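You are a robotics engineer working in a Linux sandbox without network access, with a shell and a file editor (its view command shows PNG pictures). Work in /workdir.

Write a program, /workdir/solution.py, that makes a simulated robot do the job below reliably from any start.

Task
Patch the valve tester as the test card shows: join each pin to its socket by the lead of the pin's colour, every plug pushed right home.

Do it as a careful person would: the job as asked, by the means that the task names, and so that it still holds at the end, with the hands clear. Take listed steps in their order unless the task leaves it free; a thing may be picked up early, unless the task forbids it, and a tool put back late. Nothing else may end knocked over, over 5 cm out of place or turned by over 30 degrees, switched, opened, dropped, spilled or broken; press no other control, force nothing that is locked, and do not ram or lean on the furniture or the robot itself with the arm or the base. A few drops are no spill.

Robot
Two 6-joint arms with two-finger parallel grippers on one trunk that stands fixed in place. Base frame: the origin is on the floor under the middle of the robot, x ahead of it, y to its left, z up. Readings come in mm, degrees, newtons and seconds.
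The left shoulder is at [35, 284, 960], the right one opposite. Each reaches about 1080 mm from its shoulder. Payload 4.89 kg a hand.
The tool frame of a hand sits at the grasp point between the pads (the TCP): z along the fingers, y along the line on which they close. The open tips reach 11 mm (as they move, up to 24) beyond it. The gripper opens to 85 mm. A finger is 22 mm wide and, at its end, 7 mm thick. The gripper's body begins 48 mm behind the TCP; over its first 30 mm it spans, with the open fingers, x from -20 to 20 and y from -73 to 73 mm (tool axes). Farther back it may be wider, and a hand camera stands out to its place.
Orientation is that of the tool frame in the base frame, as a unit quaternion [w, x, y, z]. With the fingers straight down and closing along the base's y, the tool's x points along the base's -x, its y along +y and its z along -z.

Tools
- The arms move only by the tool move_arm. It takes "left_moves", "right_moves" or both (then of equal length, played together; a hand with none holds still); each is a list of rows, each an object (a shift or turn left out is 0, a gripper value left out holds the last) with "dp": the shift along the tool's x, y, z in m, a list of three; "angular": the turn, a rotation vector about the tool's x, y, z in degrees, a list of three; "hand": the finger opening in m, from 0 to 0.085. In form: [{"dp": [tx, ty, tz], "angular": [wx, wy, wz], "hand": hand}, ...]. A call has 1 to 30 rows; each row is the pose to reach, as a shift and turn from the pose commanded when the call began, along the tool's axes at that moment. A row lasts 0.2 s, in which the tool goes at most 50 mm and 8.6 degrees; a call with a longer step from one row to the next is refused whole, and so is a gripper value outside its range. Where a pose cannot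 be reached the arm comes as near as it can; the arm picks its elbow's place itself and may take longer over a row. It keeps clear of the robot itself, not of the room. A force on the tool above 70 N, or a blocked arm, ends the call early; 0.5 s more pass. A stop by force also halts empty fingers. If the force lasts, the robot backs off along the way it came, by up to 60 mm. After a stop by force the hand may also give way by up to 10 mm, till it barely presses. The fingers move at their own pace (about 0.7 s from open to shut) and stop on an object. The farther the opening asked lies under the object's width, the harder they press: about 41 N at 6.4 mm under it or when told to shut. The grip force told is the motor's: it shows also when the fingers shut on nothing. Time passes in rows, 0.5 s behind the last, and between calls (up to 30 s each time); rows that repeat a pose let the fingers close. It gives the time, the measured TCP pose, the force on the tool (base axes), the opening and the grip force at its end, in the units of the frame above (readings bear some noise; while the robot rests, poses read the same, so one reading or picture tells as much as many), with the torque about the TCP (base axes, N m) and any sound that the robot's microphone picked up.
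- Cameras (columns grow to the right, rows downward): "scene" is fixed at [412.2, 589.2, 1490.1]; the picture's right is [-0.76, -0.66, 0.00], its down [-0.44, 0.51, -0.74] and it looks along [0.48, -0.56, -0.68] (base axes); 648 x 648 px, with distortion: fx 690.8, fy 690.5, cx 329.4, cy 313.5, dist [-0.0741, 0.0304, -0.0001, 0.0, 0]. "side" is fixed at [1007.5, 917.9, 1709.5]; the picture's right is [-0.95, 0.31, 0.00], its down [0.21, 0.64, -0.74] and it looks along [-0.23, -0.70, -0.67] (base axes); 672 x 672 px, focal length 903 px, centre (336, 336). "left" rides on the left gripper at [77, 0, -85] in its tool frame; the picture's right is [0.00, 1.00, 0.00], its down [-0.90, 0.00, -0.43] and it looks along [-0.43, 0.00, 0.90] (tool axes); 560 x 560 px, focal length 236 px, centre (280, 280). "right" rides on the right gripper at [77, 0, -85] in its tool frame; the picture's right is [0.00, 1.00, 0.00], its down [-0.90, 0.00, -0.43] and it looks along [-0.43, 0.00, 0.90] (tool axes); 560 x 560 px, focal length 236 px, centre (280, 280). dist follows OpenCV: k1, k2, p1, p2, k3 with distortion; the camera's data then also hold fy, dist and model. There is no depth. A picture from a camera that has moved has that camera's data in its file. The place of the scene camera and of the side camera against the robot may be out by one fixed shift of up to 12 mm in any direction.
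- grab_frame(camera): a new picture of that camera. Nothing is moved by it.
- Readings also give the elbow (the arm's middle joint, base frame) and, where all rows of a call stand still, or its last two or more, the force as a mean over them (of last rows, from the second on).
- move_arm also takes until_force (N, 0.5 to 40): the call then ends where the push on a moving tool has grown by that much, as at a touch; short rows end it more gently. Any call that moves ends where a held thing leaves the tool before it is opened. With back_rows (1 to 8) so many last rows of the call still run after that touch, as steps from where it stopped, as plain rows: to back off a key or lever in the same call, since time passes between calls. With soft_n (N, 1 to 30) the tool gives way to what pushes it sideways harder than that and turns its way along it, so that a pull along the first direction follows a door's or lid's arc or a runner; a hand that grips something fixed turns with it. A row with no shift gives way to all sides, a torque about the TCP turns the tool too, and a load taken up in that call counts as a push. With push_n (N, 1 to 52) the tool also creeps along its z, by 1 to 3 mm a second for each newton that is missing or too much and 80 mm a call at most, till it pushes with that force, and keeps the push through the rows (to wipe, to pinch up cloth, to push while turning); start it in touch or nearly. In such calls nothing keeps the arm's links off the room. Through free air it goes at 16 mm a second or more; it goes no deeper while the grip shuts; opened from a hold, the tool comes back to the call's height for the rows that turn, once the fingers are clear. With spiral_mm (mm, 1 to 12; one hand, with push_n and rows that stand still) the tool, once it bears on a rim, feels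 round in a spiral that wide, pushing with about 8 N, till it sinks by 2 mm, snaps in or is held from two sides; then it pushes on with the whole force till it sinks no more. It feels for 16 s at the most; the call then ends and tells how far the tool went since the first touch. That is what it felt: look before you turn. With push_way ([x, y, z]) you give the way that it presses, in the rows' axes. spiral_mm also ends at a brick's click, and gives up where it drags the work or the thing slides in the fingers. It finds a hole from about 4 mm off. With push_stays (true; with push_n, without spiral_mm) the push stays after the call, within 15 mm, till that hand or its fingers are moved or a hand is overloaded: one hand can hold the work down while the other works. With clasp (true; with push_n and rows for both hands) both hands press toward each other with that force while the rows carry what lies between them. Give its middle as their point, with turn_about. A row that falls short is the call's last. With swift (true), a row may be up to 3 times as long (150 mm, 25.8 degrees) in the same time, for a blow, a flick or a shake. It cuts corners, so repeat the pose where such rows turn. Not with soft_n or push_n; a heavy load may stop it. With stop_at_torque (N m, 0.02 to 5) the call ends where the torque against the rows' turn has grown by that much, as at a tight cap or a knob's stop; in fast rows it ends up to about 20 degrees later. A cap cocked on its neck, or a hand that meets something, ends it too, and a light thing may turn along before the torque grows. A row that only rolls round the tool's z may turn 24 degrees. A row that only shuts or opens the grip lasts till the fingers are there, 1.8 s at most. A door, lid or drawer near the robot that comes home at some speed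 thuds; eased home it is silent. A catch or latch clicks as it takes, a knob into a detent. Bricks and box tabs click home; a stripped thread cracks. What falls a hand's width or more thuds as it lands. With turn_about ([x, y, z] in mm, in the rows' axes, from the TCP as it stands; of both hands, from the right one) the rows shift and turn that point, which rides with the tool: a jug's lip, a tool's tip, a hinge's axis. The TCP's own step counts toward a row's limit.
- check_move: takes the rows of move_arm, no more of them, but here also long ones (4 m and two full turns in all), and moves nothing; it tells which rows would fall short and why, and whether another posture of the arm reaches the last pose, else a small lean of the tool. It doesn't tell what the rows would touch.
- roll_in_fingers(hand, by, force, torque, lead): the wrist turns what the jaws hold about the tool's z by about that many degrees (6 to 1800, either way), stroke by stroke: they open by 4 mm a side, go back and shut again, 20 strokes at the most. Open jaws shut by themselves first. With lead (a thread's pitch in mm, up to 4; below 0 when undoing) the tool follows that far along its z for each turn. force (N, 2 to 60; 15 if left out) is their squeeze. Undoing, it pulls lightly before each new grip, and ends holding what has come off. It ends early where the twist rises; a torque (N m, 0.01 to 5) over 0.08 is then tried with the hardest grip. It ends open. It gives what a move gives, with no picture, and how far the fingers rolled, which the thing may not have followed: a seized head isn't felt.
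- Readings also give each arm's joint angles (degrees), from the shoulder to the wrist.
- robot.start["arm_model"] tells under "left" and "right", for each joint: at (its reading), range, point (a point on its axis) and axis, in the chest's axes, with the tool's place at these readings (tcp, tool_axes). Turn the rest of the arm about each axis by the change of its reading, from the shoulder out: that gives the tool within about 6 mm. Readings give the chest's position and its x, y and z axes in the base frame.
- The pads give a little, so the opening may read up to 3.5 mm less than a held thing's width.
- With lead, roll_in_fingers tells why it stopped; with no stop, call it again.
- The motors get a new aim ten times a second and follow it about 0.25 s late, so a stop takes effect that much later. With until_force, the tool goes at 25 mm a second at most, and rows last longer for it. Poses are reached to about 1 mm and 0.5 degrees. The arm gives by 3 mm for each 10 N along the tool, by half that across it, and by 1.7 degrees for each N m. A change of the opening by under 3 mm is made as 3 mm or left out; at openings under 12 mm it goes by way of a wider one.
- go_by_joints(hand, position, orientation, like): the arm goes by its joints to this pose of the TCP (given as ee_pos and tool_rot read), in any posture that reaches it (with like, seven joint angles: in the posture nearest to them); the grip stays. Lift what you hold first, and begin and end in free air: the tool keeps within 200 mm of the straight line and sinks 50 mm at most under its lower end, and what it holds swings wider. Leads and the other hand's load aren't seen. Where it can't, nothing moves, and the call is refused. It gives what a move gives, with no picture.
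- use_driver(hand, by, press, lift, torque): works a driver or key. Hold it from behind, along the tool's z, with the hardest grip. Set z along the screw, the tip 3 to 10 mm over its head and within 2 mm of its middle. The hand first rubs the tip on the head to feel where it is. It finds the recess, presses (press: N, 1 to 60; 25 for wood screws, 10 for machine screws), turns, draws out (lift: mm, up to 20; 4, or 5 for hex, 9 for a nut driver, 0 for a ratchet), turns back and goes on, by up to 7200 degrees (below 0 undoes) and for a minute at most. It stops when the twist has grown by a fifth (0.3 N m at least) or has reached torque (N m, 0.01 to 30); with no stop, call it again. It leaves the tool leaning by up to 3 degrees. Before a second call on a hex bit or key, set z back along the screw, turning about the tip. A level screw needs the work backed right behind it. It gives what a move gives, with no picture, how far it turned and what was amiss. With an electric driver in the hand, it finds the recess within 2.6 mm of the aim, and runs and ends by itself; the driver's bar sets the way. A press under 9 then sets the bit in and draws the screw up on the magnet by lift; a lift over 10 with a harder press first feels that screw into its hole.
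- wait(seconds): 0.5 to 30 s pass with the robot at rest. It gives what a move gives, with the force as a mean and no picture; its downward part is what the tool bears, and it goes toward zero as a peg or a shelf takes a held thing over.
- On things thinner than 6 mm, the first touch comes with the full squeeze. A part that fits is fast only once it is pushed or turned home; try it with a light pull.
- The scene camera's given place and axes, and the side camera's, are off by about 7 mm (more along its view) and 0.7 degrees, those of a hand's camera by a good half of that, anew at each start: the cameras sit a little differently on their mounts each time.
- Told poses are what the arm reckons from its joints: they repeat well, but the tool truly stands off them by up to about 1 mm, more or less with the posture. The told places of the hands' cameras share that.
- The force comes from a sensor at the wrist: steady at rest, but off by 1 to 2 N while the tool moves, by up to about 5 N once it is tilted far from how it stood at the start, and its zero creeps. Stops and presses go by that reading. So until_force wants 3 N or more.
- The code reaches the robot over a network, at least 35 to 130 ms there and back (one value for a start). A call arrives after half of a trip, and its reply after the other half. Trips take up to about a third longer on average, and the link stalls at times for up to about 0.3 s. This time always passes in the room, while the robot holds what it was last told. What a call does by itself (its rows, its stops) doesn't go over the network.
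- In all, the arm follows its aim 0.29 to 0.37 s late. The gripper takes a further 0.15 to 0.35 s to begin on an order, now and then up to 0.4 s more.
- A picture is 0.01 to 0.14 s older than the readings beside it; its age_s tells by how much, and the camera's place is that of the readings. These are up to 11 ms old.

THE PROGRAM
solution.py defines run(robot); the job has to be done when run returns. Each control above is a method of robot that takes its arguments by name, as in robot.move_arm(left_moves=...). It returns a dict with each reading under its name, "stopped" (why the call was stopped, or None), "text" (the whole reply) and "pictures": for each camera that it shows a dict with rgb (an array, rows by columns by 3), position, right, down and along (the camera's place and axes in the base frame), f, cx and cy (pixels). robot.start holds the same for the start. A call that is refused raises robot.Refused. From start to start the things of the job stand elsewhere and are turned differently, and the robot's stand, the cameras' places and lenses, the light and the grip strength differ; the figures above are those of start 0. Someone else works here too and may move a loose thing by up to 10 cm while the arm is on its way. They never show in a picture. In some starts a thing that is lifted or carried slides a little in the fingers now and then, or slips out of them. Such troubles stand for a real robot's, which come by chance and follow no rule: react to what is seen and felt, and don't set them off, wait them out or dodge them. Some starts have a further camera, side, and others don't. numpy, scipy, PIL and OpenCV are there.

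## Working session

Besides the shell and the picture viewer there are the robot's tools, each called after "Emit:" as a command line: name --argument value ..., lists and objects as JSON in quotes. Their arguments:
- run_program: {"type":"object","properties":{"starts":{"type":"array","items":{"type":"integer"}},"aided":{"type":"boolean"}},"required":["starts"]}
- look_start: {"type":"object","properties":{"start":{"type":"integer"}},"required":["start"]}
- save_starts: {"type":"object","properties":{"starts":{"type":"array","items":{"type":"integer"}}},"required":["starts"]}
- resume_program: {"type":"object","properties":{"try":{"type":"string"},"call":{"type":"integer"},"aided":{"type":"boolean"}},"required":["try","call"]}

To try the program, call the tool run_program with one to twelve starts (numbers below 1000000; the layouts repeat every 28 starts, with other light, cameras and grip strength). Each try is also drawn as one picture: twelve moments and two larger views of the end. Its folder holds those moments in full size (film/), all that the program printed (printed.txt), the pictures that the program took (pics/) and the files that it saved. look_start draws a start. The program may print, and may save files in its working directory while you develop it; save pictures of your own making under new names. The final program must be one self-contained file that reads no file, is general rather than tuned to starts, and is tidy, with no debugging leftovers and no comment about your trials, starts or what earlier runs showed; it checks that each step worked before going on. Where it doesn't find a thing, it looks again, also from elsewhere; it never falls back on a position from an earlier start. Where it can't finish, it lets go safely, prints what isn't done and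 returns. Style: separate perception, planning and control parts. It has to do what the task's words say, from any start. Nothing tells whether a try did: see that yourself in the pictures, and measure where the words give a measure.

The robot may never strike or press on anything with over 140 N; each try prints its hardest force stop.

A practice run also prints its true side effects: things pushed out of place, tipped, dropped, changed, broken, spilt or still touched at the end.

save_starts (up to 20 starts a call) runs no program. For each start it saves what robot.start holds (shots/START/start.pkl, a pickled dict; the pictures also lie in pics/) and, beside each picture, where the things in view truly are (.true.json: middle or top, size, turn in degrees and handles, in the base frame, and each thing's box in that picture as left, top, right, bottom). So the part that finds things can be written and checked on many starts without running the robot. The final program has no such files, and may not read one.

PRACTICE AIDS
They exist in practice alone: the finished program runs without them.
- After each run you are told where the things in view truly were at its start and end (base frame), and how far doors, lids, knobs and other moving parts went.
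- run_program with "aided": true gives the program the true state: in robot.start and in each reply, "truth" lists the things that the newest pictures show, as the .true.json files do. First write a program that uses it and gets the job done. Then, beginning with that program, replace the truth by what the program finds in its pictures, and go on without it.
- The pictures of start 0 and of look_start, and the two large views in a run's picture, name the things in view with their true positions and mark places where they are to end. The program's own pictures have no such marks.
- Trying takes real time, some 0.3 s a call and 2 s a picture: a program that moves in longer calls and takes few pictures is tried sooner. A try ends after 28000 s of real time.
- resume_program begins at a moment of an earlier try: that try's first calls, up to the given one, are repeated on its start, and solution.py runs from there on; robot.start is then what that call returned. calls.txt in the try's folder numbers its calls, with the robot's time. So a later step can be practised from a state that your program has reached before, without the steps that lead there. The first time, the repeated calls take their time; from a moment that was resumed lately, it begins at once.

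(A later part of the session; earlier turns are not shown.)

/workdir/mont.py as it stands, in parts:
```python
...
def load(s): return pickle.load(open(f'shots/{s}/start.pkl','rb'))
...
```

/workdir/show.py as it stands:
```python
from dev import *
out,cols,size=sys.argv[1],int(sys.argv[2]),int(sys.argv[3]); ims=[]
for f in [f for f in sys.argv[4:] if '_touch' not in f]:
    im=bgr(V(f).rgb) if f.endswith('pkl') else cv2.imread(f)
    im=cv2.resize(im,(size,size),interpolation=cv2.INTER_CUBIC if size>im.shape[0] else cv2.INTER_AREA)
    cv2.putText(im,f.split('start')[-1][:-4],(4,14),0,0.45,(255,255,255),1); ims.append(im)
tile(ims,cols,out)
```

```bash
cd /workdir && python clean.py solution.py >/dev/null; L=runs/025_start1055/log.txt; grep -n "calibrated" $L | cut -c1-400; n=$(grep -n "SETBACK yellow" $L | cut -d: -f1); sed -n "$((n-22)),$((n+22))p" $L | cut -c1-260; grep -n "hanging\b\|refit" $L | cut -c1-110 | head -60
```

```text
23:calibrated [828.  -69.7 782.6] -6.49 {left: [ 0.  -1.3 -4.2  0.1  0.   0.1], right: [-0.9  0.4  1.4 -0.3 -0.1 -0.2]} {left: 82, right: 77} 0.52
   [433] feel_panel t=1019.2 real=1710 n=1 {'until_force': 7.0} R [808.8   5.1 835.5] e=0.5/0.4 F=[-0.3  0.8 -0.4] o=11.6  
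   [434] sink t=1021.9 real=1717 n=14 {'until_force': 6} R [812.2   5.7 825.9] e=11.9/0.0 F=[-0.1  1.3  0.4] o=11.6 STOP stopped in row 10 (right hand): the force on the tool changed by as much as was asked; the commanded pose now lies on the row's li 
   [435] snap s108_right_feel_panel_orange
before -0.09 [25.3 -0.3 43. ] 38.91
touch [ 0.5  0.  -0.4] 10 [25.3 -0.2 43.1] 38.91
   [436] find_hole t=1023.4 real=1722 n=3  R [811.6  -0.6 828.6] e=0.5/0.4 F=[0.3 1.4 0. ] o=11.6  
   [437] sink t=1025.8 real=1729 n=8 {'until_force': 7} R [815.6  -0.6 818.9] e=1.2/0.4 F=[2.3 0.2 3.6] o=11.6  
DAB [0. 0.] [7.96] [-0.8 -0. ]
   [438] sink t=1029.5 real=1740 n=20 {'until_force': 24} R [818.8  -1.3 809.4] e=21.5/0.6 F=[0.8 0.7 3.3] o=11.6 STOP stopped in row 16 (right hand): the force on the tool changed by as much as was asked; the commanded pose now lies on the row's li [heard: sn
PUSH 24 17.94 True
   [439] sink t=1032.2 real=1746 n=12 {'until_force': 24} R [818.8  -1.4 809.4] e=18.0/0.3 F=[0.5 1.1 2.4] o=11.6 STOP stopped in row 10 (right hand): the force on the tool changed by as much as was asked; the commanded pose now lies on the row's li 
SEAT 17.94 0.02 1.52 True
   [440] draw_back t=1033.5 real=1748 n=1  R [818.7  -1.4 808.1] e=1.3/0.6 F=[-0.1  0.8 -0.6] o=23.1  
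   [441] draw_back t=1039.8 real=1753 n=6 {'until_force': 7.0} R [698.6  -0.8 880.7] e=1.2/0.1 F=[ 0.   1.1 -0.1] o=23.1  
===== yellow
pick yellow Plug(mid [ 698.8 -344.2  746.1] ax [-0.11  0.99  0.  ]) [[19.9  2.1 -0. ], -83.94] 0.03
   [442] aim_at_plug t=1044.9 real=1757 n=21  R [ 699.9 -347.1  825.2] e=1.8/0.4 F=[ 0.6 -1.4  2.3] o=38.3  
   [443] snap s109_right_aim_at_plug_yellow
pick yellow Plug(mid [ 698.9 -343.4  746.1] ax [-0.11  0.99  0.  ]) [[19.9  2.2  0. ], -83.69] 0.42
   [444] hover t=1047.3 real=1760 n=3  R [ 700.  -347.5  782.6] e=0.7/0.2 F=[ 0.7 -0.9  1.8] o=26.4  
   [445] lower t=1048.8 real=1762 n=5 {'until_force': 4} R [ 699.9 -347.7  778. ] e=6.9/0.4 F=[ 0.9 -1.   2.2] o=26.4 STOP stopped in row 4 (right hand): the force on the tool changed by as much as was asked; the commanded pose now lies on the row's lin 
   [446] pick_up t=1050.1 real=1763 n=1  R [ 699.9 -347.7  778.2] e=0.2/0.0 F=[ 0.5 -1.   2.5] o=30.4  
SETBACK yellow the fingers missed the plug
   [448] leave t=1053.0 real=1766 n=1 {'until_force': 14.0} R [ 699.2 -347.3  791.3] e=0.4/0.3 F=[ 1.2 -0.8  1.7] o=30.4  
   [449] leave t=1055.2 real=1768 n=2 {'until_force': 14.0} R [ 698.8 -347.   827.1] e=0.7/0.3 F=[ 0.3 -0.9  1.3] o=30.4  
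pick yellow Plug(mid [ 698.9 -343.4  746.1] ax [-0.11  0.99  0.  ]) [[4.7 1.6 0. ], -71.69] 0.01
   [450] aim_at_plug t=1056.8 real=1770 n=4  R [ 699.7 -345.2  825.2] e=0.2/0.4 F=[0.2 0.4 0. ] o=38.3  
   [451] snap s110_right_aim_at_plug_yellow
pick yellow Plug(mid [ 716.5 -343.8  746.1] ax [-0.29  0.96  0.  ]) [[-17.6  -9.6   0. ], -61.37] 0.26
   [452] aim_at_plug t=1059.8 real=1773 n=6  R [ 714.1 -340.6  826.2] e=0.8/0.1 F=[-0.7  0.8 -0.9] o=38.3  
   [453] snap s111_right_aim_at_plug_yellow
pick yellow Plug(mid [ 716.6 -343.9  746.1] ax [-0.29  0.96 -0.  ]) [[-17.5  -9.6   0. ], -61.15] 0.28
   [454] make_room t=1062.8 real=1777 n=6  R [ 720.1 -392.9  825.6] e=0.6/0.5 F=[ 0.1 -0.1  0.2] o=0.0  
   [455] hover t=1064.1 real=1778 n=3  R [ 720.7 -393.3  781.8] e=0.8/0.4 F=[ 0.5 -0.5  1.1] o=0.0  
   [456] settle t=1065.0 real=1779 n=1  R [ 719.4 -393.7  780.7] e=0.9/0.4 F=[ 0.5 -0.7  1.3] o=0.0  
   [457] settle t=1065.9 real=1779 n=1  R [ 720.7 -393.2  780.7] e=0.8/0.3 F=[-0.2 -0.8  0.4] o=0.0  
   [458] lower t=1067.9 real=1782 n=6 {'until_force': 4} R [ 720.6 -393.6  766.1] e=1.0/0.4 F=[0.3 0.  0.5] o=0.0  
   [459] make_room t=1069.4 real=1784 n=1  R [ 720.6 -393.5  766.1] e=0.1/0.0 F=[0.  0.2 0.5] o=38.0  
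   [460] make_room t=1071.5 real=1788 n=7 {'until_force': 5} R [ 739.5 -388.   766. ] e=0.4/0.0 F=[-0.8 -0.1  0.7] o=38.0  
   [461] leave t=1073.2 real=1792 n=2 {'until_force': 14.0} R [ 739.4 -388.1  790.8] e=0.2/0.0 F=[0.2 0.6 0.1] o=38.0  
   [462] leave t=1075.6 real=1793 n=2 {'until_force': 14.0} R [ 719.8 -393.   824.8] e=0.7/0.5 F=[ 0.6 -0.3  0. ] o=38.0  
pick yellow Plug(mid [ 698.6 -343.5  746.1] ax [-0.12  0.99  0.  ]) [[4.7 1.6 0. ], -71.27] 0.01
   [463] aim_at_plug t=1077.0 real=1795 n=3  R [ 699.3 -345.5  825.7] e=0.5/0.3 F=[ 0.1 -0.4 -0.1] o=38.0  
   [464] snap s112_right_aim_at_plug_yellow
pick yellow Plug(mid [ 749.1 -334.7  746.1] ax [-0.25  0.97  0.  ]) [[19.4  5.1  0. ], -75.36] 0.00
61:   [51] watch_hanging t=120.5 real=144 n=11  L [720.8 235.9 937.9] e=0.7/0.3 F=[0.1 1.1 2.1] o=45.2  
63:   [54] watch_hanging t=128.2 real=154 n=11  L [738.8 294.3 938.2] e=0.5/0.5 F=[ 0.4  0.6 -0.5] o=45.2  
65:hanging Plug(mid [795.9 246.6 836.5] ax [-0.01 -0.07 -1.  ]) 0.72 expected [786.  246.9 831.9] held Plug(mi
66:   [56] take_hanging t=130.3 real=158 n=5  L [760.9 264.7 891.2] e=0.5/0.1 F=[0.7 0.6 0.2] o=45.2  
68:refit Plug(mid [796.2 246.9 836.3] ax [-0.01 -0.07 -1.  ]) 0.70
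69:   [58] take_hanging t=132.6 real=161 n=6  L [789.7 251.  851.9] e=0.7/0.1 F=[0.6 1.4 0.5] o=45.2  
70:   [59] take_hanging t=134.2 real=164 n=1  L [789.8 251.  852. ] e=0.1/0.0 F=[0.5 1.4 0.4] o=12.5  
77:   [64] watch_hanging t=146.5 real=187 n=15  R [720.2 252.5 938.4] e=0.6/0.1 F=[-0.7  0.7  0.1] o=45.2  
79:   [67] watch_hanging t=154.7 real=196 n=13  R [744.8 194.7 938.7] e=1.0/0.2 F=[ 0.8 -1.1  1.9] o=45.2  
81:hanging Plug(mid [786.6 247.  832.1] ax [ 0.15  0.21 -0.97]) 0.80 expected [786.8 246.2 832.3] held Plug(mi
82:   [69] take_hanging t=156.8 real=200 n=5  R [763.  201.4 876.1] e=0.3/0.4 F=[ 1.3 -1.1  3.5] o=45.2  
84:refit Plug(mid [786.7 247.  832.1] ax [ 0.14  0.21 -0.97]) 0.80
85:   [71] take_hanging t=159.1 real=203 n=6  R [781.5 237.5 845.1] e=1.1/0.2 F=[ 1.2 -1.4  3.7] o=45.2  
88:   [74] take_hanging t=162.5 real=207 n=1  R [781.6 237.2 845.6] e=0.1/0.0 F=[ 2.3 -1.   3.9] o=11.9  
153:   [117] watch_hanging t=282.0 real=422 n=19  R [721.4 251.5 934.6] e=3.9/0.5 F=[ 0.4  0.3 -1. ] o=45.2  
155:   [120] watch_hanging t=289.5 real=430 n=10  R [745.  195.8 938.4] e=0.4/0.5 F=[ 0.7 -1.2  1.3] o=45.2  
157:hanging Plug(mid [788.3 237.2 835. ] ax [ 0.    0.07 -1.  ]) 0.77 expected [787.4 246.9 832.2] held Plug(m
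158:   [122] take_hanging t=291.5 real=432 n=4  R [771.8 198.3 887.6] e=0.2/0.4 F=[ 1.4 -0.4  3.3] o=45.2  
160:refit Plug(mid [788.  237.2 835. ] ax [ 0.    0.07 -1.  ]) 0.78
161:   [124] take_hanging t=293.8 real=435 n=6  R [784.9 229.6 850.7] e=0.4/0.3 F=[ 1.3 -1.3  2.4] o=45.2  
162:   [125] take_hanging t=295.3 real=437 n=1  R [785.  229.6 850.7] e=0.1/0.2 F=[ 1.7 -1.4  2.3] o=12.5  
169:   [130] watch_hanging t=305.9 real=455 n=3  L [721.4 256.7 938.5] e=0.2/0.4 F=[0.6 1.6 1.2] o=45.2  
171:   [133] watch_hanging t=313.4 real=463 n=10  L [759.3 305.8 938.2] e=0.5/0.1 F=[ 1.   0.  -1.3] o=45.2  
173:hanging Plug(mid [804.2 252.3 830.1] ax [-0.04 -0.03 -1.  ]) 0.70 expected [787.  245.3 832.3] held Plug(m
174:   [135] take_hanging t=316.3 real=468 n=9  L [769.8 267.6 885.7] e=1.0/0.4 F=[1.  1.2 1.2] o=45.2  
176:refit Plug(mid [804.3 252.1 829.2] ax [-0.04 -0.03 -1.  ]) 0.70
177:   [137] take_hanging t=318.6 real=471 n=6  L [798.2 255.9 846.1] e=0.6/0.4 F=[0.7 1.1 0.7] o=45.2  
178:   [138] take_hanging t=320.2 real=474 n=1  L [797.9 256.  845.8] e=0.4/0.0 F=[0.7 1.  0.6] o=11.6  
243:   [181] watch_hanging t=435.1 real=663 n=12  L [729.2 212.4 937.9] e=0.6/0.3 F=[0.7 0.7 2.7] o=45.2  
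245:   [184] watch_hanging t=442.6 real=670 n=10  L [727.2 274.3 938.2] e=0.6/0.1 F=[1.1 1.2 0.8] o=45.2  
247:hanging Plug(mid [775.5 225.1 841. ] ax [-0.23  0.35 -0.91]) 0.51 expected [786.9 246.2 831.8] held Plug(m
248:   [186] watch_hanging t=446.3 real=676 n=7  L [721.5 234.9 937.9] e=0.2/0.2 F=[0.3 1.  2.2] o=45.2  
250:   [189] watch_hanging t=453.8 real=683 n=10  L [739.6 293.1 938.4] e=0.6/0.4 F=[ 0.7  0.4 -0.3] o=45.2  
252:hanging Plug(mid [776.3 225.4 841. ] ax [-0.2   0.35 -0.91]) 0.51 expected [775.5 225.1 841. ] held Plug(m
253:   [191] take_hanging t=457.6 real=689 n=7  L [751.9 216.1 902.8] e=0.9/0.1 F=[1.2 0.7 1.1] o=45.2  
255:refit Plug(mid [776.4 225.1 840.8] ax [-0.2   0.35 -0.91]) 0.51
256:   [193] take_hanging t=459.9 real=693 n=6  L [773.1 221.9 858.9] e=1.0/0.2 F=[ 1.1 -0.2  1.6] o=45.2  
258:   [195] take_hanging t=463.0 real=697 n=1  L [772.1 221.6 857.9] e=1.0/0.2 F=[1.1 0.2 2. ] o=11.6  
265:   [200] watch_hanging t=475.3 real=717 n=15  R [721.4 252.9 938.9] e=0.7/0.2 F=[ 0.2 -0.2 -0.8] o=45.2  
267:   [203] watch_hanging t=483.4 real=726 n=13  R [744.8 195.8 938.1] e=0.3/0.1 F=[0.8 0.  1.8] o=45.2  
269:hanging Plug(mid [803.8 245.8 851.1] ax [-0.19  0.31 -0.93]) 0.67 expected [787.7 246.8 832.1] held Plug(m
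270:   [205] take_hanging t=486.2 real=730 n=6  R [796.1 195.3 895.7] e=0.4/0.2 F=[ 1.2 -0.8  3.8] o=45.2  
272:refit Plug(mid [803.3 245.8 850.9] ax [-0.19  0.31 -0.93]) 0.59
273:   [207] take_hanging t=488.6 real=734 n=6  R [803.1 234.3 863.8] e=0.9/0.3 F=[ 1.1 -1.2  4.2] o=45.2  
276:   [210] take_hanging t=491.9 real=739 n=1  R [802.5 233.8 864.5] e=0.0/0.5 F=[ 1.2 -0.8  3.5] o=11.6  
347:   [258] watch_hanging t=610.5 real=936 n=19  R [720.8 252.2 938.9] e=1.0/0.4 F=[ 0.3  0.1 -0.1] o=45.2  
349:   [261] watch_hanging t=618.1 real=944 n=10  R [745.5 195.6 938.1] e=0.9/0.1 F=[ 1.8 -0.8  2. ] o=45.2  
351:hanging Plug(mid [796.1 242.2 832.9] ax [-0.03  0.09 -1.  ]) 0.77 expected [787.4 246.2 831.9] held Plug(m
352:   [263] take_hanging t=620.6 real=948 n=5  R [781.2 201.9 885.1] e=0.4/0.2 F=[ 1.7 -1.1  3.1] o=45.2  
354:refit Plug(mid [796.  242.2 833.2] ax [-0.03  0.09 -1.  ]) 0.78
355:   [265] take_hanging t=622.9 real=951 n=6  R [793.2 234.2 849.5] e=0.6/0.1 F=[ 1.7 -0.7  3.1] o=45.2  
356:   [266] take_hanging t=624.4 real=952 n=1  R [793.2 234.1 849.5] e=0.1/0.0 F=[ 1.7 -0.6  3.2] o=11.9  
363:   [271] watch_hanging t=634.7 real=969 n=3  L [721.6 257.  938.1] e=0.7/0.2 F=[1.7 0.4 1.3] o=45.2  
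365:   [274] watch_hanging t=642.2 real=975 n=10  L [758.7 306.9 938.4] e=0.7/0.2 F=[ 1.4 -0.8 -0.5] o=45.2  
367:hanging Plug(mid [792.1 251.4 841.5] ax [ 0.13  0.05 -0.99]) 0.69 expected [787.3 246.2 831.9] held Plug(m
368:   [276] take_hanging t=645.6 real=979 n=9  L [749.1 264.3 891.9] e=0.6/0.2 F=[1.2 0.5 1.5] o=45.2  
370:refit Plug(mid [792.1 251.4 841.3] ax [ 0.13  0.05 -0.99]) 0.68
371:   [278] take_hanging t=647.9 real=982 n=6  L [783.4 253.3 856.4] e=0.4/0.1 F=[1.4 0.3 1.8] o=45.2  
372:   [279] take_hanging t=650.0 real=984 n=1  L [783.3 253.4 856.5] e=0.2/0.2 F=[1.3 0.1 1.7] o=11.9  
437:   [322] watch_hanging t=771.7 real=1178 n=11  L [721.6 234.6 937.3] e=0.4/0.3 F=[1.  0.2 2.6] o=45.2  
```

```bash
cd /workdir && D=runs/025_start1055; python - <<'EOF'
import pickle,glob
for f in sorted(glob.glob('runs/025_start1055/s1*aim_at_plug_yellow.pkl')):
    d=pickle.load(open(f,'rb')); print(f.split('/')[-1],d['truth'])
EOF
ls $D/*bench*; python show.py v/a.png 3 520 $D/s1*aim_at_plug_yellow.pkl; grep -n "^leads" $D/log.txt | cut -c1-900; grep -n "def lying_plugs" -A48 src/30_plugs.py; grep -n "def still_lying" -A16 src/*.py
```

```text
s109_right_aim_at_plug_yellow.pkl [([697.0, -339.0, 746.0], 7.0, 90), ([715.0, -340.0, 746.0], 18.0, 90)]
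s110_right_aim_at_plug_yellow.pkl [([697.0, -339.0, 746.0], 7.0, 90), ([715.0, -340.0, 746.0], 17.0, 90)]
s111_right_aim_at_plug_yellow.pkl [([697.0, -339.0, 746.0], 7.0, 90), ([715.0, -340.0, 746.0], 17.0, 90)]
s112_right_aim_at_plug_yellow.pkl [([689.0, -342.0, 746.0], 21.0, 90), ([748.0, -330.0, 746.0], 16.0, 90)]
s113_right_aim_at_plug_yellow.pkl [([689.0, -342.0, 746.0], 21.0, 90), ([748.0, -330.0, 746.0], 16.0, 90)]
runs/025_start1055/s013_left_look_over_bench.pkl
runs/025_start1055/s014_left_look_over_bench.pkl
runs/025_start1055/s015_right_look_over_bench.pkl
runs/025_start1055/s016_right_look_over_bench.pkl
41:leads {red: [[0.82, [ 850.3 -324.   746.1], 0.59], [0.78, [ 884.2 -324.   746.1], 0.61]], yellow: [[0.78, [ 698.8 -344.2  746.1], 0.71], [0.75, [ 733.1 -341.4  746.1], 0.78]], green: [[0.74, [696.6 127.7 746.1], 0.07], [0.63, [727.8 140.7 746.1], 0.27]], blue: [[0.78, [ 972.3 -348.9  746.1], 0.34], [0.76, [ 938.5 -346.   746.1], 0.37]], purple: [[0.66, [1009.3  182.4  746.1], 0.26], [0.65, [1038.9  166.1  746.1], 0.21]], grey: [[0.79, [ 703.8 -241.1  746.1], 0.14], [0.73, [ 733.  -258.3  746.1], 0.27]], white: [[0.71, [835.7 186.1 746.1], 0.71], [0.67, [869.5 185.5 746.1], 0.77]], brown: [[0.78, [699.6  51.7 746.1], -0.02], [0.75, [732.3  42.6 746.1], 0.05]], orange: [[0.73, [915.3 159.  746.1], 0.67], [0.70, [949.1 159.4 746.1], 0.69]]}
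237:def lying_plugs(view, colour, tester, middle, reach):
238-    """The plugs of a colour that lie on the bench round middle, best first.
239-
240-    Plugs of its twin may be among them; a find's level, its brightness over the bench, tells.
241-    """
242-    found = []
243-    for guess, needed in lying_guesses(view, colour, tester, middle, reach):
244-        if tester.hides(guess.middle, view.position):
245-            continue
246-        turned = Plug(guess.at(2 * BARREL_MIDDLE), -guess.axis)
247-        plug, fit = max((fit_plug([view], colour, start, (2, 2, 0.01), (5, 0.01))
248-                         for start in (guess, turned)), key=lambda result: result[1])
249-        barrel, bench = barrel_colours(view, plug)
250-        if fit > needed and view.palette.is_like(barrel, colour):
251-            found.append(Find(fit, plug, float(brightness(barrel) - brightness(bench))))
252-    return distinct(found)
253-
254-
255-def still_lying(view, colour, plugs):
256-    """Those of these lying plugs that a view bears out, if only faintly, each fitted anew."""
257-    fits = [fit_plug([view], colour, plug, (2, 2, 0.01), (5, 0.01)) for plug in plugs]
258-    return [plug for plug, fit in fits if fit > FAINT_FIT]
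259-
260-
261-def distinct(found):
262-    """Of finds at the same place only the best; the best come first."""
263-    kept = []
264-    for find in sorted(found, key=lambda find: -find.fit):
265-        if all(other.plug.distance(find.plug.middle) > 9 for other in kept):
266-            kept.append(find)
267-    return kept
268-
269-
270-def lying_leads(views, tester):
271-    """The plugs of all nine leads, as far as the views show them: {colour: finds}."""
272-    found = {colour: [find for view in views
273-                      for find in lying_plugs(view, colour, tester, view.tool.p, 300)]
274-             for colour in PIN_ROW if colour != "white"}
275-    leads = {colour: distinct(finds)[:2] for colour, finds in found.items() if colour not in TWINS}
276-    for dark, light in TWIN_PAIRS:
277-        four = sorted(distinct(found[dark] + found.get(light, []))[:4], key=lambda find: find.level)
278-        if len(four) == 4 and four[2].level + four[3].level > four[0].level + four[1].level + 0.4:
279-            leads[dark], leads[light] = four[:2], four[2:]
280-    return {colour: finds for colour, finds in leads.items() if len(finds) == 2}
281-
282-
283-def clutter_under(view, pose, opening, height):
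284-    """How much lies where fingers with this opening come down (0 to 1)."""
285-    foot = pose.p + pose.R[:, 2] * FINGER_TIP
src/30_plugs.py:255:def still_lying(view, colour, plugs):
src/30_plugs.py-256-    """Those of these lying plugs that a view bears out, if only faintly, each fitted anew."""
src/30_plugs.py-257-    fits = [fit_plug([view], colour, plug, (2, 2, 0.01), (5, 0.01)) for plug in plugs]
src/30_plugs.py-258-    return [plug for plug, fit in fits if fit > FAINT_FIT]
src/30_plugs.py-259-
src/30_plugs.py-260-
src/30_plugs.py-261-def distinct(found):
src/30_plugs.py-262-    """Of finds at the same place only the best; the best come first."""
src/30_plugs.py-263-    kept = []
src/30_plugs.py-264-    for find in sorted(found, key=lambda find: -find.fit):
src/30_plugs.py-265-        if all(other.plug.distance(find.plug.middle) > 9 for other in kept):
src/30_plugs.py-266-            kept.append(find)
src/30_plugs.py-267-    return kept
src/30_plugs.py-268-
src/30_plugs.py-269-
src/30_plugs.py-270-def lying_leads(views, tester):
src/30_plugs.py-271-    """The plugs of all nine leads, as far as the views show them: {colour: finds}."""
```

View /workdir/v/a.png

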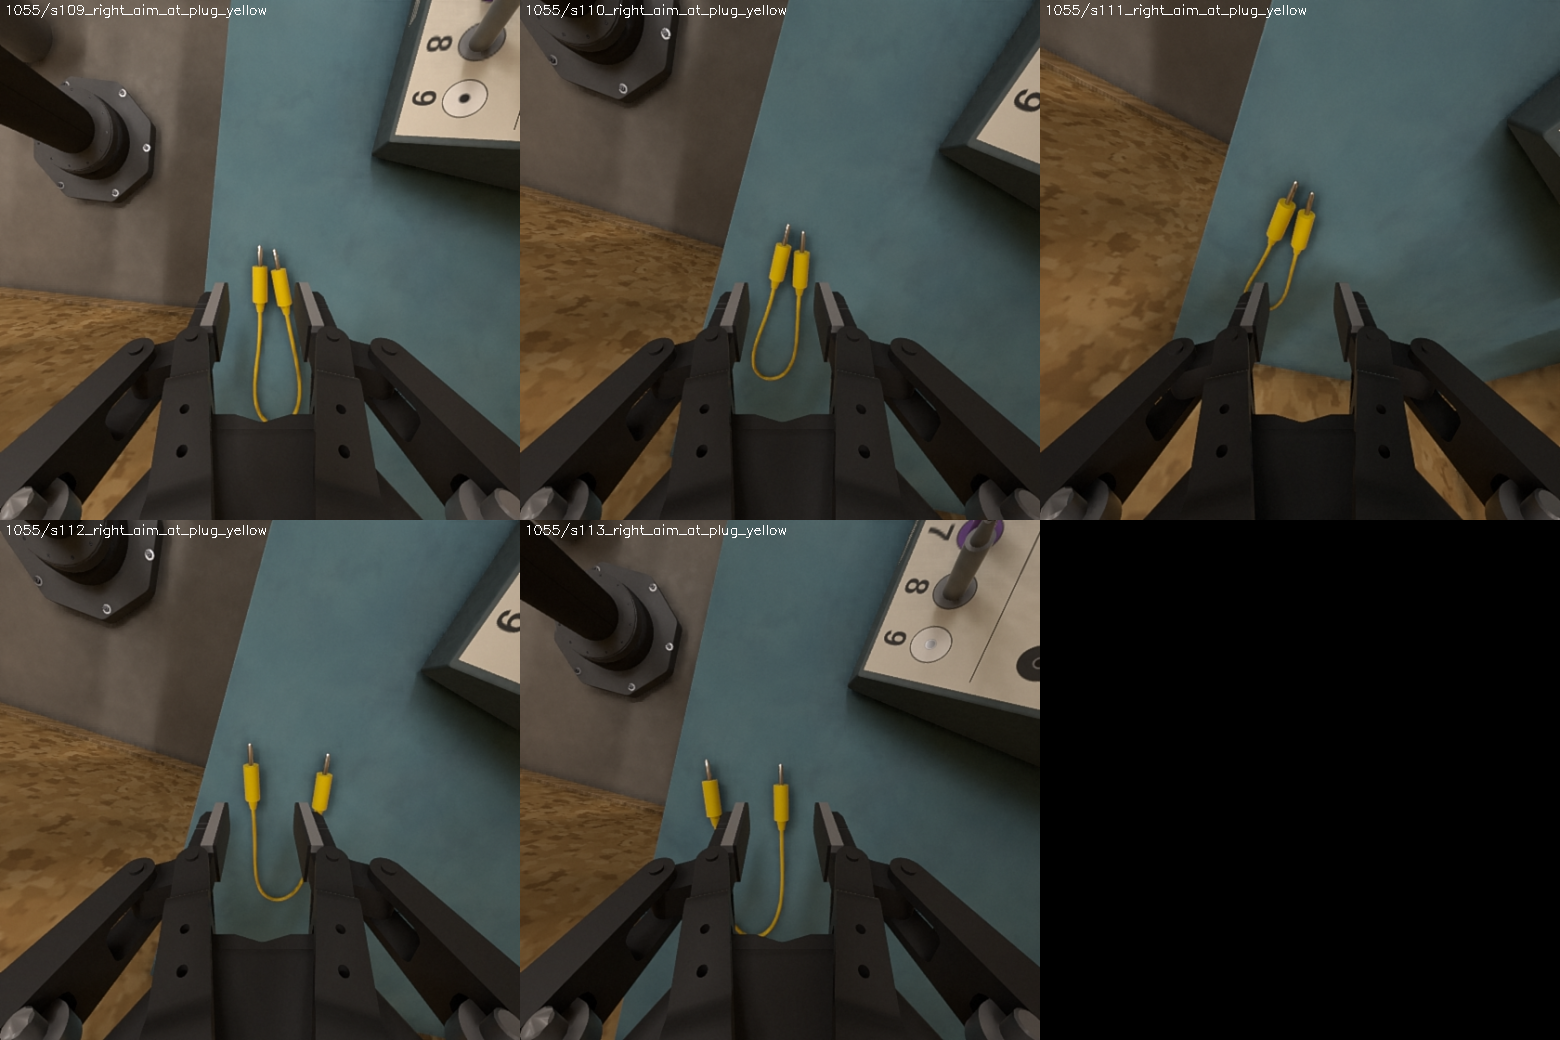

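```bash
cd /workdir && d=runs/024_start1055; python show.py v/a.png 4 400 $d/pics/{270_left,279_right,283_right,288_right,290_right,293_left,296_left,325_right,328_right,331_right}.png; python - <<'EOF'
import glob
d='runs/024_start1055'
fs=sorted(glob.glob(d+'/pics/*.png'),key=lambda f:int(f.split('/')[-1].split('_')[0]))[4:]
calls=[l.split() for l in open(d+'/calls.txt')]
g=[c for c in calls if c[3]=='grab_frame']
print(len(fs),len(g))
for f,c in zip(fs,g):
    n=int(f.split('/')[-1].split('_')[0])
    if 265<n<335: print(f.split('/')[-1],c)
EOF
awk '$1>=268 && $1<=305' $d/calls.txt | tr '\n' ';'
```

```text
168 168
267_left.png ['227', '535.7', 's', 'grab_frame']
270_left.png ['230', '539.8', 's', 'grab_frame']
279_right.png ['238', '563.4', 's', 'grab_frame']
281_right.png ['240', '566.2', 's', 'grab_frame']
283_right.png ['242', '569.0', 's', 'grab_frame']
288_right.png ['246', '573.9', 's', 'grab_frame']
290_right.png ['248', '580.5', 's', 'grab_frame']
293_left.png ['251', '589.7', 's', 'grab_frame']
296_left.png ['254', '593.6', 's', 'grab_frame']
325_right.png ['281', '646.4', 's', 'grab_frame']
328_right.png ['284', '651.8', 's', 'grab_frame']
331_right.png ['287', '655.6', 's', 'grab_frame']
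268 615.5 s move_arm;269 616.6 s move_arm;270 618.5 s move_arm;271 619.8 s move_arm;272 621.6 s move_arm;273 623.1 s move_arm;274 625.2 s move_arm;275 629.1 s move_arm;276 631.6 s move_arm;277 633.4 s move_arm;278 639.7 s move_arm;279 643.7 s move_arm;280 646.3 s move_arm;281 646.4 s grab_frame;282 649.4 s move_arm;283 651.7 s move_arm;284 651.8 s grab_frame;285 652.9 s move_arm;286 655.5 s move_arm;287 655.6 s grab_frame;288 657.2 s move_arm;289 659.6 s move_arm;290 663.4 s move_arm;291 665.9 s move_arm;292 667.3 s move_arm;293 673.6 s move_arm;294 676.9 s move_arm;295 680.7 s move_arm;296 680.8 s grab_frame;297 682.7 s move_arm;298 683.6 s move_arm;299 685.6 s move_arm;300 686.7 s move_arm;301 688.0 s move_arm;302 689.4 s move_arm;303 691.1 s move_arm;304 693.2 s move_arm;305 704.0 s move_arm;
```

View /workdir/v/a.png

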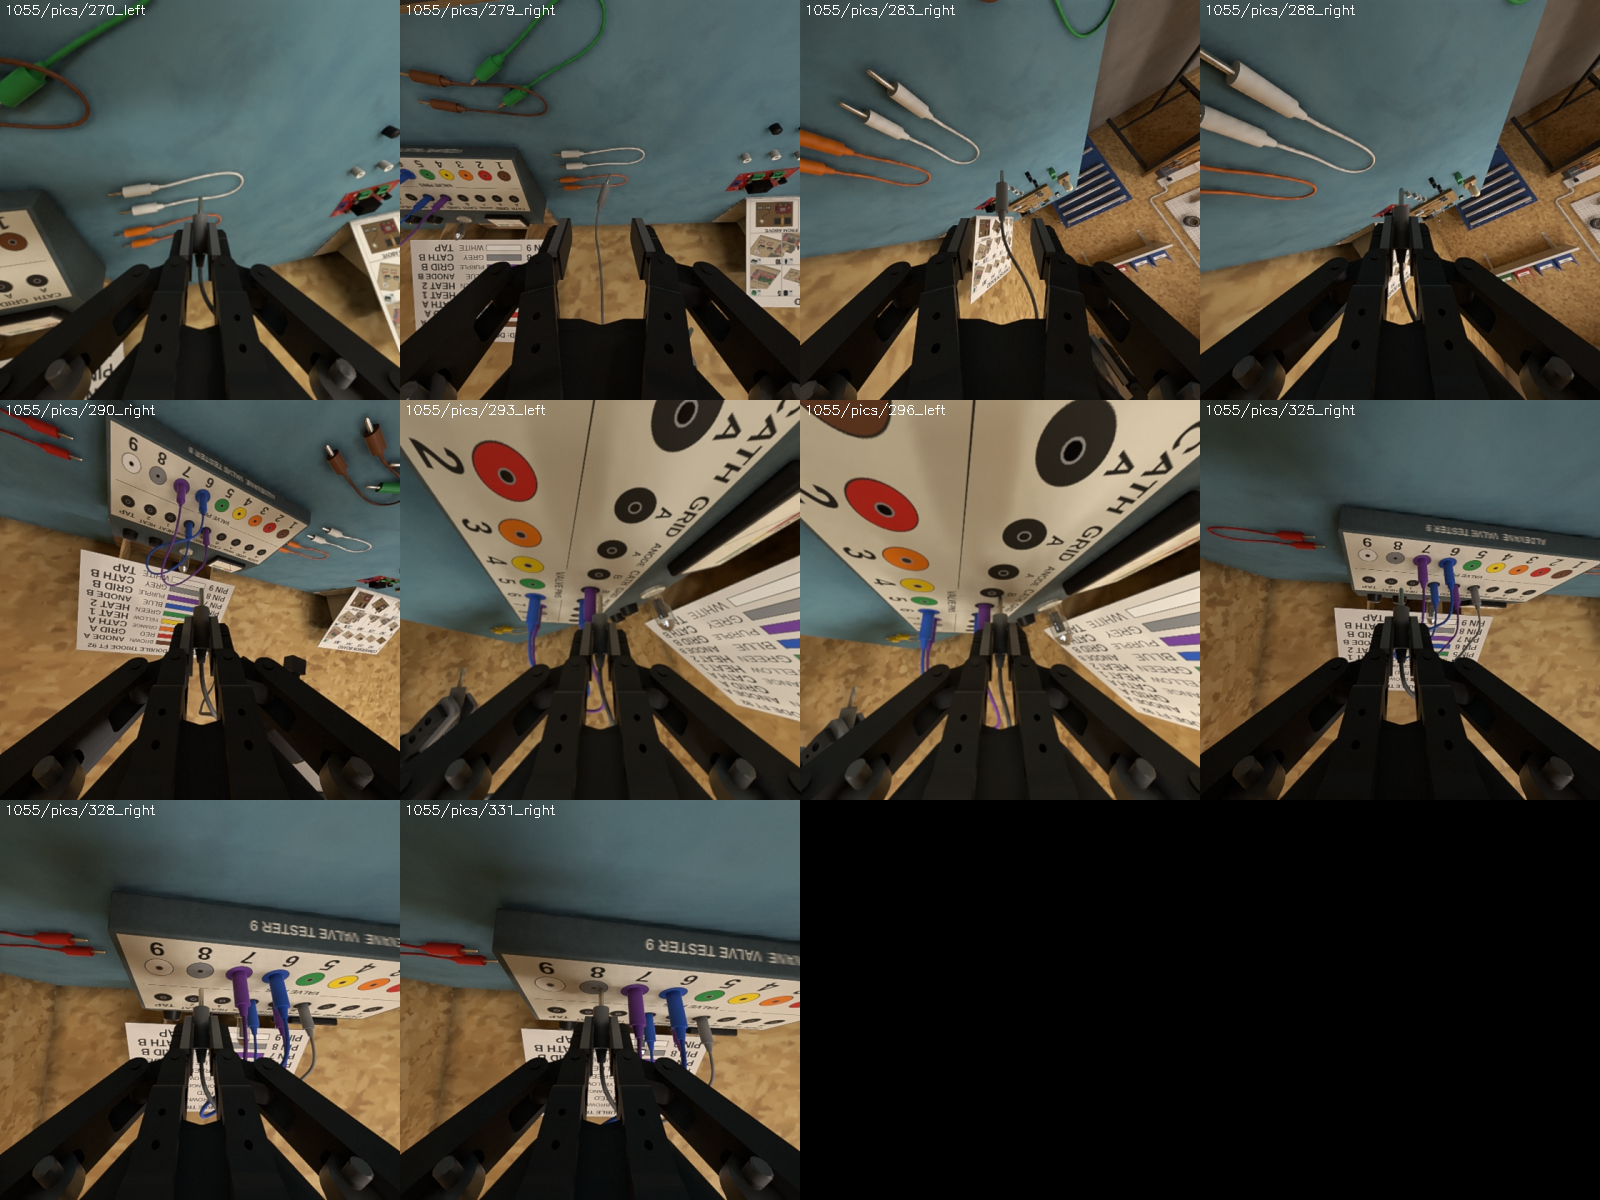

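```bash
cd /workdir && d=runs/024_start1055; awk '$1>=196 && $1<=268 {printf "%s %s %s;", $1,$2,substr($4,1,4)}' $d/calls.txt; echo; grep -n wait $d/calls.txt | tr '\n' ';'
```

```text
196 455.7 move;197 457.1 move;198 458.8 move;199 461.0 move;200 471.6 move;201 477.6 move;202 483.5 move;203 486.7 move;204 491.3 wait;205 491.4 grab;206 494.2 move;207 494.3 grab;208 497.6 move;209 502.2 wait;210 502.3 grab;211 505.1 move;212 505.2 grab;213 508.3 move;214 508.4 grab;215 510.2 wait;216 513.2 move;217 517.8 wait;218 517.9 grab;219 520.7 move;220 520.8 grab;221 524.0 move;222 528.7 wait;223 528.8 grab;224 531.7 move;225 531.8 grab;226 535.6 move;227 535.7 grab;228 537.9 move;229 539.6 move;230 539.8 grab;231 543.8 move;232 545.4 wait;233 549.8 move;234 552.1 move;235 554.1 move;236 558.7 move;237 563.3 wait;238 563.4 grab;239 566.1 move;240 566.2 grab;241 568.9 move;242 569.0 grab;243 571.2 move;244 572.2 move;245 573.7 move;246 573.9 grab;247 580.4 move;248 580.5 grab;249 587.2 move;250 589.6 move;251 589.7 grab;252 590.7 move;253 593.5 move;254 593.6 grab;255 595.0 move;256 596.9 move;257 598.0 move;258 599.9 move;259 601.2 move;260 603.0 move;261 604.3 move;262 606.2 move;263 607.7 move;264 609.6 move;265 610.9 move;266 612.7 move;267 613.9 move;268 615.5 move;
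51:51 128.5 s wait;66:66 156.9 s wait;120:120 277.0 s wait;138:138 333.0 s wait;153:153 361.8 s wait;204:204 491.3 s wait;209:209 502.2 s wait;215:215 510.2 s wait;217:217 517.8 s wait;222:222 528.7 s wait;232:232 545.4 s wait;237:237 563.3 s wait;309:309 720.8 s wait;322:322 745.3 s wait;373:373 882.0 s wait;386:386 907.8 s wait;440:440 1040.1 s wait;453:453 1064.5 s wait;499:499 1159.8 s wait;528:528 1227.9 s wait;541:541 1253.5 s wait;594:594 1381.9 s wait;607:607 1406.5 s wait;658:658 1533.5 s wait;671:671 1557.6 s wait;
```

```bash
cd /workdir && cat > e11.py <<'EOF'
def run(robot):
    print(robot.start['text'][:1500])
    for cam in ('scene','left','right'):
        r=robot.grab_frame(camera=cam)
    print([(t['name'],t['centre'],t['yaw'],t['tilt']) for t in r.get('truth') or [] if t['name'].startswith('grey')])
EOF
cp e11.py solution.py; grep -n "def letting_hang" -A32 src/55_plan.py; grep -n "    def swing" -A42 src/55_plan.py
```

```text
386:    def letting_hang(self, hand, grips):
387-        """Poses from which this hand lets its plug hang at the station, under the other hand."""
388-        axes = self.upright_taking(hand, self.station()).R
389-        middle = self.station() + unit(across(-axes[:, 2], UP)) * 10 + UP * 15
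390-        return {hand: Pose(middle - axes @ grips[hand].middle, axes),
391-                OTHER[hand]: self.holding(OTHER[hand], grips[OTHER[hand]])}
392-
393-    # --- plugging in
394-
395-    def wiring(self):
396-        """Points on the plugs that stand in the panel, and on the arches of their leads."""
397-        plugs, arches, normal = [np.zeros((0, 3))], [np.zeros((0, 3))], self.tester.normal
398-        angles = np.linspace(0, np.pi, 20)[:, None]
399-        for marks in self.patched.values():
400-            a, b = (self.tester.socket(*mark) for mark in marks)
401-            plugs += [foot + normal * np.array([[10], [24]]) for foot in (a, b)]
402-            height = 0.47 * np.sqrt(CABLE_LENGTH ** 2 - 1.2 * np.sum((a - b) ** 2))
403-            arches.append(a + (b - a) * (1 - np.cos(angles)) / 2
404-                          + normal * (40 + height * np.sin(angles)))
405-        return np.vstack(plugs), np.vstack(arches)
406-
407-    def pair(self, first, grip, mark, azimuth, height, out):
408-        """Poses with one hand's plug over a socket of the upper row, and the other's waiting near."""
409-        second, tester = OTHER[first], self.tester
410-        waiting = plugging(tester, BEST_GRIP, mark, SIDE[second] * 25, 62 + 0.75 * height)
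411-        shift = tester.row * SIDE[first] * 90 + tester.uphill * (out / 2 - 115)
412-        return {first: plugging(tester, grip, mark, azimuth, height, out), second: shifted(waiting, shift)}
413-
414-    def entering(self, hand, grip, mark, azimuth):
415-        """The stages by which a held plug comes to stand over its socket."""
416-        if mark[0]:
417-            return [self.pair(hand, grip, mark, azimuth, *place)
418-                    for place in ((HIGH, GATE), (LOW, GATE), (LOW, 0))]
220:    def swing(self, now, grips, goals):
221-        """Stages that bring two hands with one lead between them round each other to their goals."""
222-        turns = {hand: blend(now[hand], goals[hand], (0.25, 0.5, 0.75)) for hand in HANDS}
223-        stages = []
224-        for left, right in zip(turns["left"], turns["right"]):
225-            span = (grips["left"].in_base(left).at(PLUG_END) - grips["right"].in_base(right).at(PLUG_END))
226-            wanted = np.sqrt(max(165 ** 2 - span[0] ** 2 - span[2] ** 2, 0))
227-            spread = EY * max(0.0, min(wanted, 140) - span[1]) / 2
228-            stages.append({"left": shifted(left, spread), "right": shifted(right, -spread)})
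229-        ways = []
230-        for back, rise, ends in product((0, 60), (0, 50, 100), (False, True)):
231-            way = [now] + stages + [goals] if ends else stages
232-            ways.append([{hand: shifted(pose, UP * rise - EX * back) for hand, pose in stage.items()}
233-                         for stage in way] + [goals])
234-        return self.freest(now, ways, dict.fromkeys(HANDS, 12.0), 8.0)
235-
236-    # --- picking a plug off the bench
237-
238-    def search_poses(self, trace):
239-        """Hands and poses from which they see the bench, part by part, beginning near trace."""
240-        places = ((-40, 290, 110, 10), (70, 270, 110, 20), (-130, 40, 200, 0), (0, 450, 110, 15),
241-                  (170, 400, 110, 35), (-110, 230, 70, 0))
242-        near = self.nearer_hand(trace)
243-        ways = [(near, Pose(np.array([*trace[:2], self.tester.bench + 160]), leaning(10, -EX)))]
244-        for hand in (near, OTHER[near]):
245-            ways += [(hand, Pose(self.tester.origin + (ahead, aside * SIDE[hand], rise), leaning(lean, -EX)))
246-                     for ahead, aside, rise, lean in places]
247-        return [(hand, pose) for hand, pose in ways if self.is_free(hand, pose)]
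248-
249-    def nearer_hand(self, point):
250-        return "left" if self.tester.local(point)[1] < 0 else "right"
251-
252-    def picks(self, plug):
253-        """Ways to grip a lying plug's barrel: (awkwardness, pose)."""
254-        yaw = np.degrees(np.arctan2(plug.axis[1], plug.axis[0]))
255-        pads = np.array([(x, y * (OPEN_TO_PICK / 2 + FINGER_THICKNESS), FINGER_TIP)
256-                         for x in (-FINGER_HALF_WIDTH, FINGER_HALF_WIDTH) for y in (-1, 1)])
257-        for skew, lean, tilt in product((0, -12, 12, -23, 23, -33, 33), (20, 5, 32, 44, 56, -20, -35),
258-                                        (0, -7, 7)):
259-            way = heading(yaw + skew)
260-            axes = turn(way, tilt) @ leaning(lean, -way, yaw + skew - 180)
261-            slope = np.tan(np.radians(abs(lean)))
262-            chord = (min(5 / slope, 2 * FINGER_HALF_WIDTH) - 5 * slope) / 2 * np.sign(lean)
```

Emit:
resume_program --try "024_start1055" --call 231 --aided true

```text
start 1055: the program ran to its end; ended at 544 s after 3 calls; force stops 0; side effects: vt grey lead b is still touched; picture: runs/026_start1055/film.png
truly, at the start (base frame, mm): brown test lead middle [733.0, 127.0, 745.0]; brown test plug middle [698.0, 48.0, 746.0], turned -16.0 degrees; brown test plug middle [730.0, 39.0, 746.0], turned -16.0 degrees; red test lead middle [868.0, -404.0, 743.0]; red test plug middle [850.0, -318.0, 746.0], turned 0.0 degrees; red test plug middle [884.0, -318.0, 746.0], turned 0.0 degrees; orange test lead middle [932.0, 242.0, 743.0]; orange test plug middle [915.0, 156.0, 746.0], turned 0.0 degrees; orange test plug middle [949.0, 156.0, 746.0], turned 0.0 degrees; yellow test lead middle [723.0, -423.0, 743.0]; yellow test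 plug middle [698.0, -339.0, 746.0], turned 6.0 degrees; yellow test plug middle [733.0, -336.0, 746.0], turned 5.0 degrees; green test lead middle [680.0, 210.0, 743.0]; green test plug middle [697.0, 124.0, 746.0], turned 23.0 degrees; green test plug middle [729.0, 138.0, 746.0], turned 23.0 degrees; blue test lead middle [949.0, -427.0, 743.0]
truly, at the end (base frame, mm): brown test lead middle [733.0, 127.0, 745.0]; brown test plug middle [698.0, 48.0, 746.0], turned -16.0 degrees; brown test plug middle [730.0, 39.0, 746.0], turned -16.0 degrees; red test lead middle [868.0, -404.0, 743.0]; red test plug middle [850.0, -318.0, 746.0], turned 0.0 degrees; red test plug middle [884.0, -318.0, 746.0], turned 0.0 degrees; orange test lead middle [932.0, 242.0, 743.0]; orange test plug middle [915.0, 156.0, 746.0], turned 0.0 degrees; orange test plug middle [949.0, 156.0, 746.0], turned 0.0 degrees; yellow test lead middle [722.0, -423.0, 743.0]; yellow test plug middle [697.0, -339.0, 746.0], turned 7.0 degrees; yellow test plug middle [715.0, -340.0, 746.0], turned 18.0 degrees; green test lead middle [680.0, 210.0, 743.0]; green test plug middle [697.0, 124.0, 746.0], turned 23.0 degrees; green test plug middle [729.0, 138.0, 746.0], turned 23.0 degrees; blue test lead middle [830.0, -127.0, 873.0]
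time: 543.8
left_ee_pos: [811.7, 344.2, 980.0]
left_tool_rot: [0.071, 0.599, 0.789, 0.118]
left_ft_force: [1.6, 0.0, 1.1]
left_moment: [-0.04, 0.25, 0.01]
left_opening: 11.9
left_grasp_force: 35.8
left_joint angles: [-2.8, 31.2, 0.0, 79.1, 125.2, 95.1, -77.9]
left_elbow: [281.0, 424.0, 1323.1]
right_ee_pos: [802.1, 164.0, 915.4]
right_tool_rot: [0.327, -0.638, 0.681, 0.153]
right_ft_force: [1.6, -0.7, 3.3]
right_moment: [-0.2, 0.25, 0.12]
right_opening: 0.0
right_grasp_force: 26.7
right_joint angles: [22.8, 56.1, 0.0, 57.5, 146.2, 61.3, -54.9]
right_elbow: [382.0, -277.1, 1197.0]
left joints allow a turn about the tool's z of: [90.0, -250.0]
right joints allow a turn about the tool's z of: [230.0, -120.0]
chest position: [0.1, 0.3, 960.0]
chest axes: [[1.0, 0.0, 0.0], [0.0, 1.0, -0.0001], [0.0, 0.0001, 1.0]]
stopped in row 17 (right hand): the held thing left the tool; the commanded pose is now the measured one
[]
```

Emit:
resume_program --try "024_start1055" --call 230 --aided true

```text
start 1055: the program ran to its end; ended at 540 s after 3 calls; force stops 0; side effects: vt grey lead a is still touched; vt grey lead b is still touched; picture: runs/027_start1055/film.png
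truly, at the start (base frame, mm): brown test lead middle [733.0, 127.0, 745.0]; brown test plug middle [698.0, 48.0, 746.0], turned -16.0 degrees; brown test plug middle [730.0, 39.0, 746.0], turned -16.0 degrees; red test lead middle [868.0, -404.0, 743.0]; red test plug middle [850.0, -318.0, 746.0], turned 0.0 degrees; red test plug middle [884.0, -318.0, 746.0], turned 0.0 degrees; orange test lead middle [932.0, 242.0, 743.0]; orange test plug middle [915.0, 156.0, 746.0], turned 0.0 degrees; orange test plug middle [949.0, 156.0, 746.0], turned 0.0 degrees; yellow test lead middle [723.0, -423.0, 743.0]; yellow test plug middle [698.0, -339.0, 746.0], turned 6.0 degrees; yellow test plug middle [733.0, -336.0, 746.0], turned 5.0 degrees; green test lead middle [680.0, 210.0, 743.0]; green test plug middle [697.0, 124.0, 746.0], turned 23.0 degrees; green test plug middle [729.0, 138.0, 746.0], turned 23.0 degrees; blue test lead middle [949.0, -427.0, 743.0]
truly, at the end (base frame, mm): brown test lead middle [733.0, 127.0, 745.0]; brown test plug middle [698.0, 48.0, 746.0], turned -16.0 degrees; brown test plug middle [730.0, 39.0, 746.0], turned -16.0 degrees; red test lead middle [868.0, -404.0, 743.0]; red test plug middle [850.0, -318.0, 746.0], turned 0.0 degrees; red test plug middle [884.0, -318.0, 746.0], turned 0.0 degrees; orange test lead middle [932.0, 242.0, 743.0]; orange test plug middle [915.0, 156.0, 746.0], turned 0.0 degrees; orange test plug middle [949.0, 156.0, 746.0], turned 0.0 degrees; yellow test lead middle [722.0, -423.0, 743.0]; yellow test plug middle [697.0, -339.0, 746.0], turned 7.0 degrees; yellow test plug middle [715.0, -340.0, 746.0], turned 18.0 degrees; green test lead middle [680.0, 210.0, 743.0]; green test plug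 middle [697.0, 124.0, 746.0], turned 23.0 degrees; green test plug middle [729.0, 138.0, 746.0], turned 23.0 degrees; blue test lead middle [830.0, -127.0, 873.0]
taken
[]
```

```bash
cd /workdir && python clean.py solution.py; cmp solution.py old/solution_023.py && echo restored; ls runs | tail -3; ls runs/026*/pics runs/027*/pics | tail -20
```

```text
unused def run
2301 lines; longest 110 0 []
restored
025_start1055
026_start1055
027_start1055
runs/026_start1055/pics:
274_scene.json
274_scene.png
275_left.json
275_left.png
276_right.json
276_right.png

runs/027_start1055/pics:
271_left.json
271_left.png
272_scene.json
272_scene.png
273_left.json
273_left.png
274_right.json
274_right.png
```

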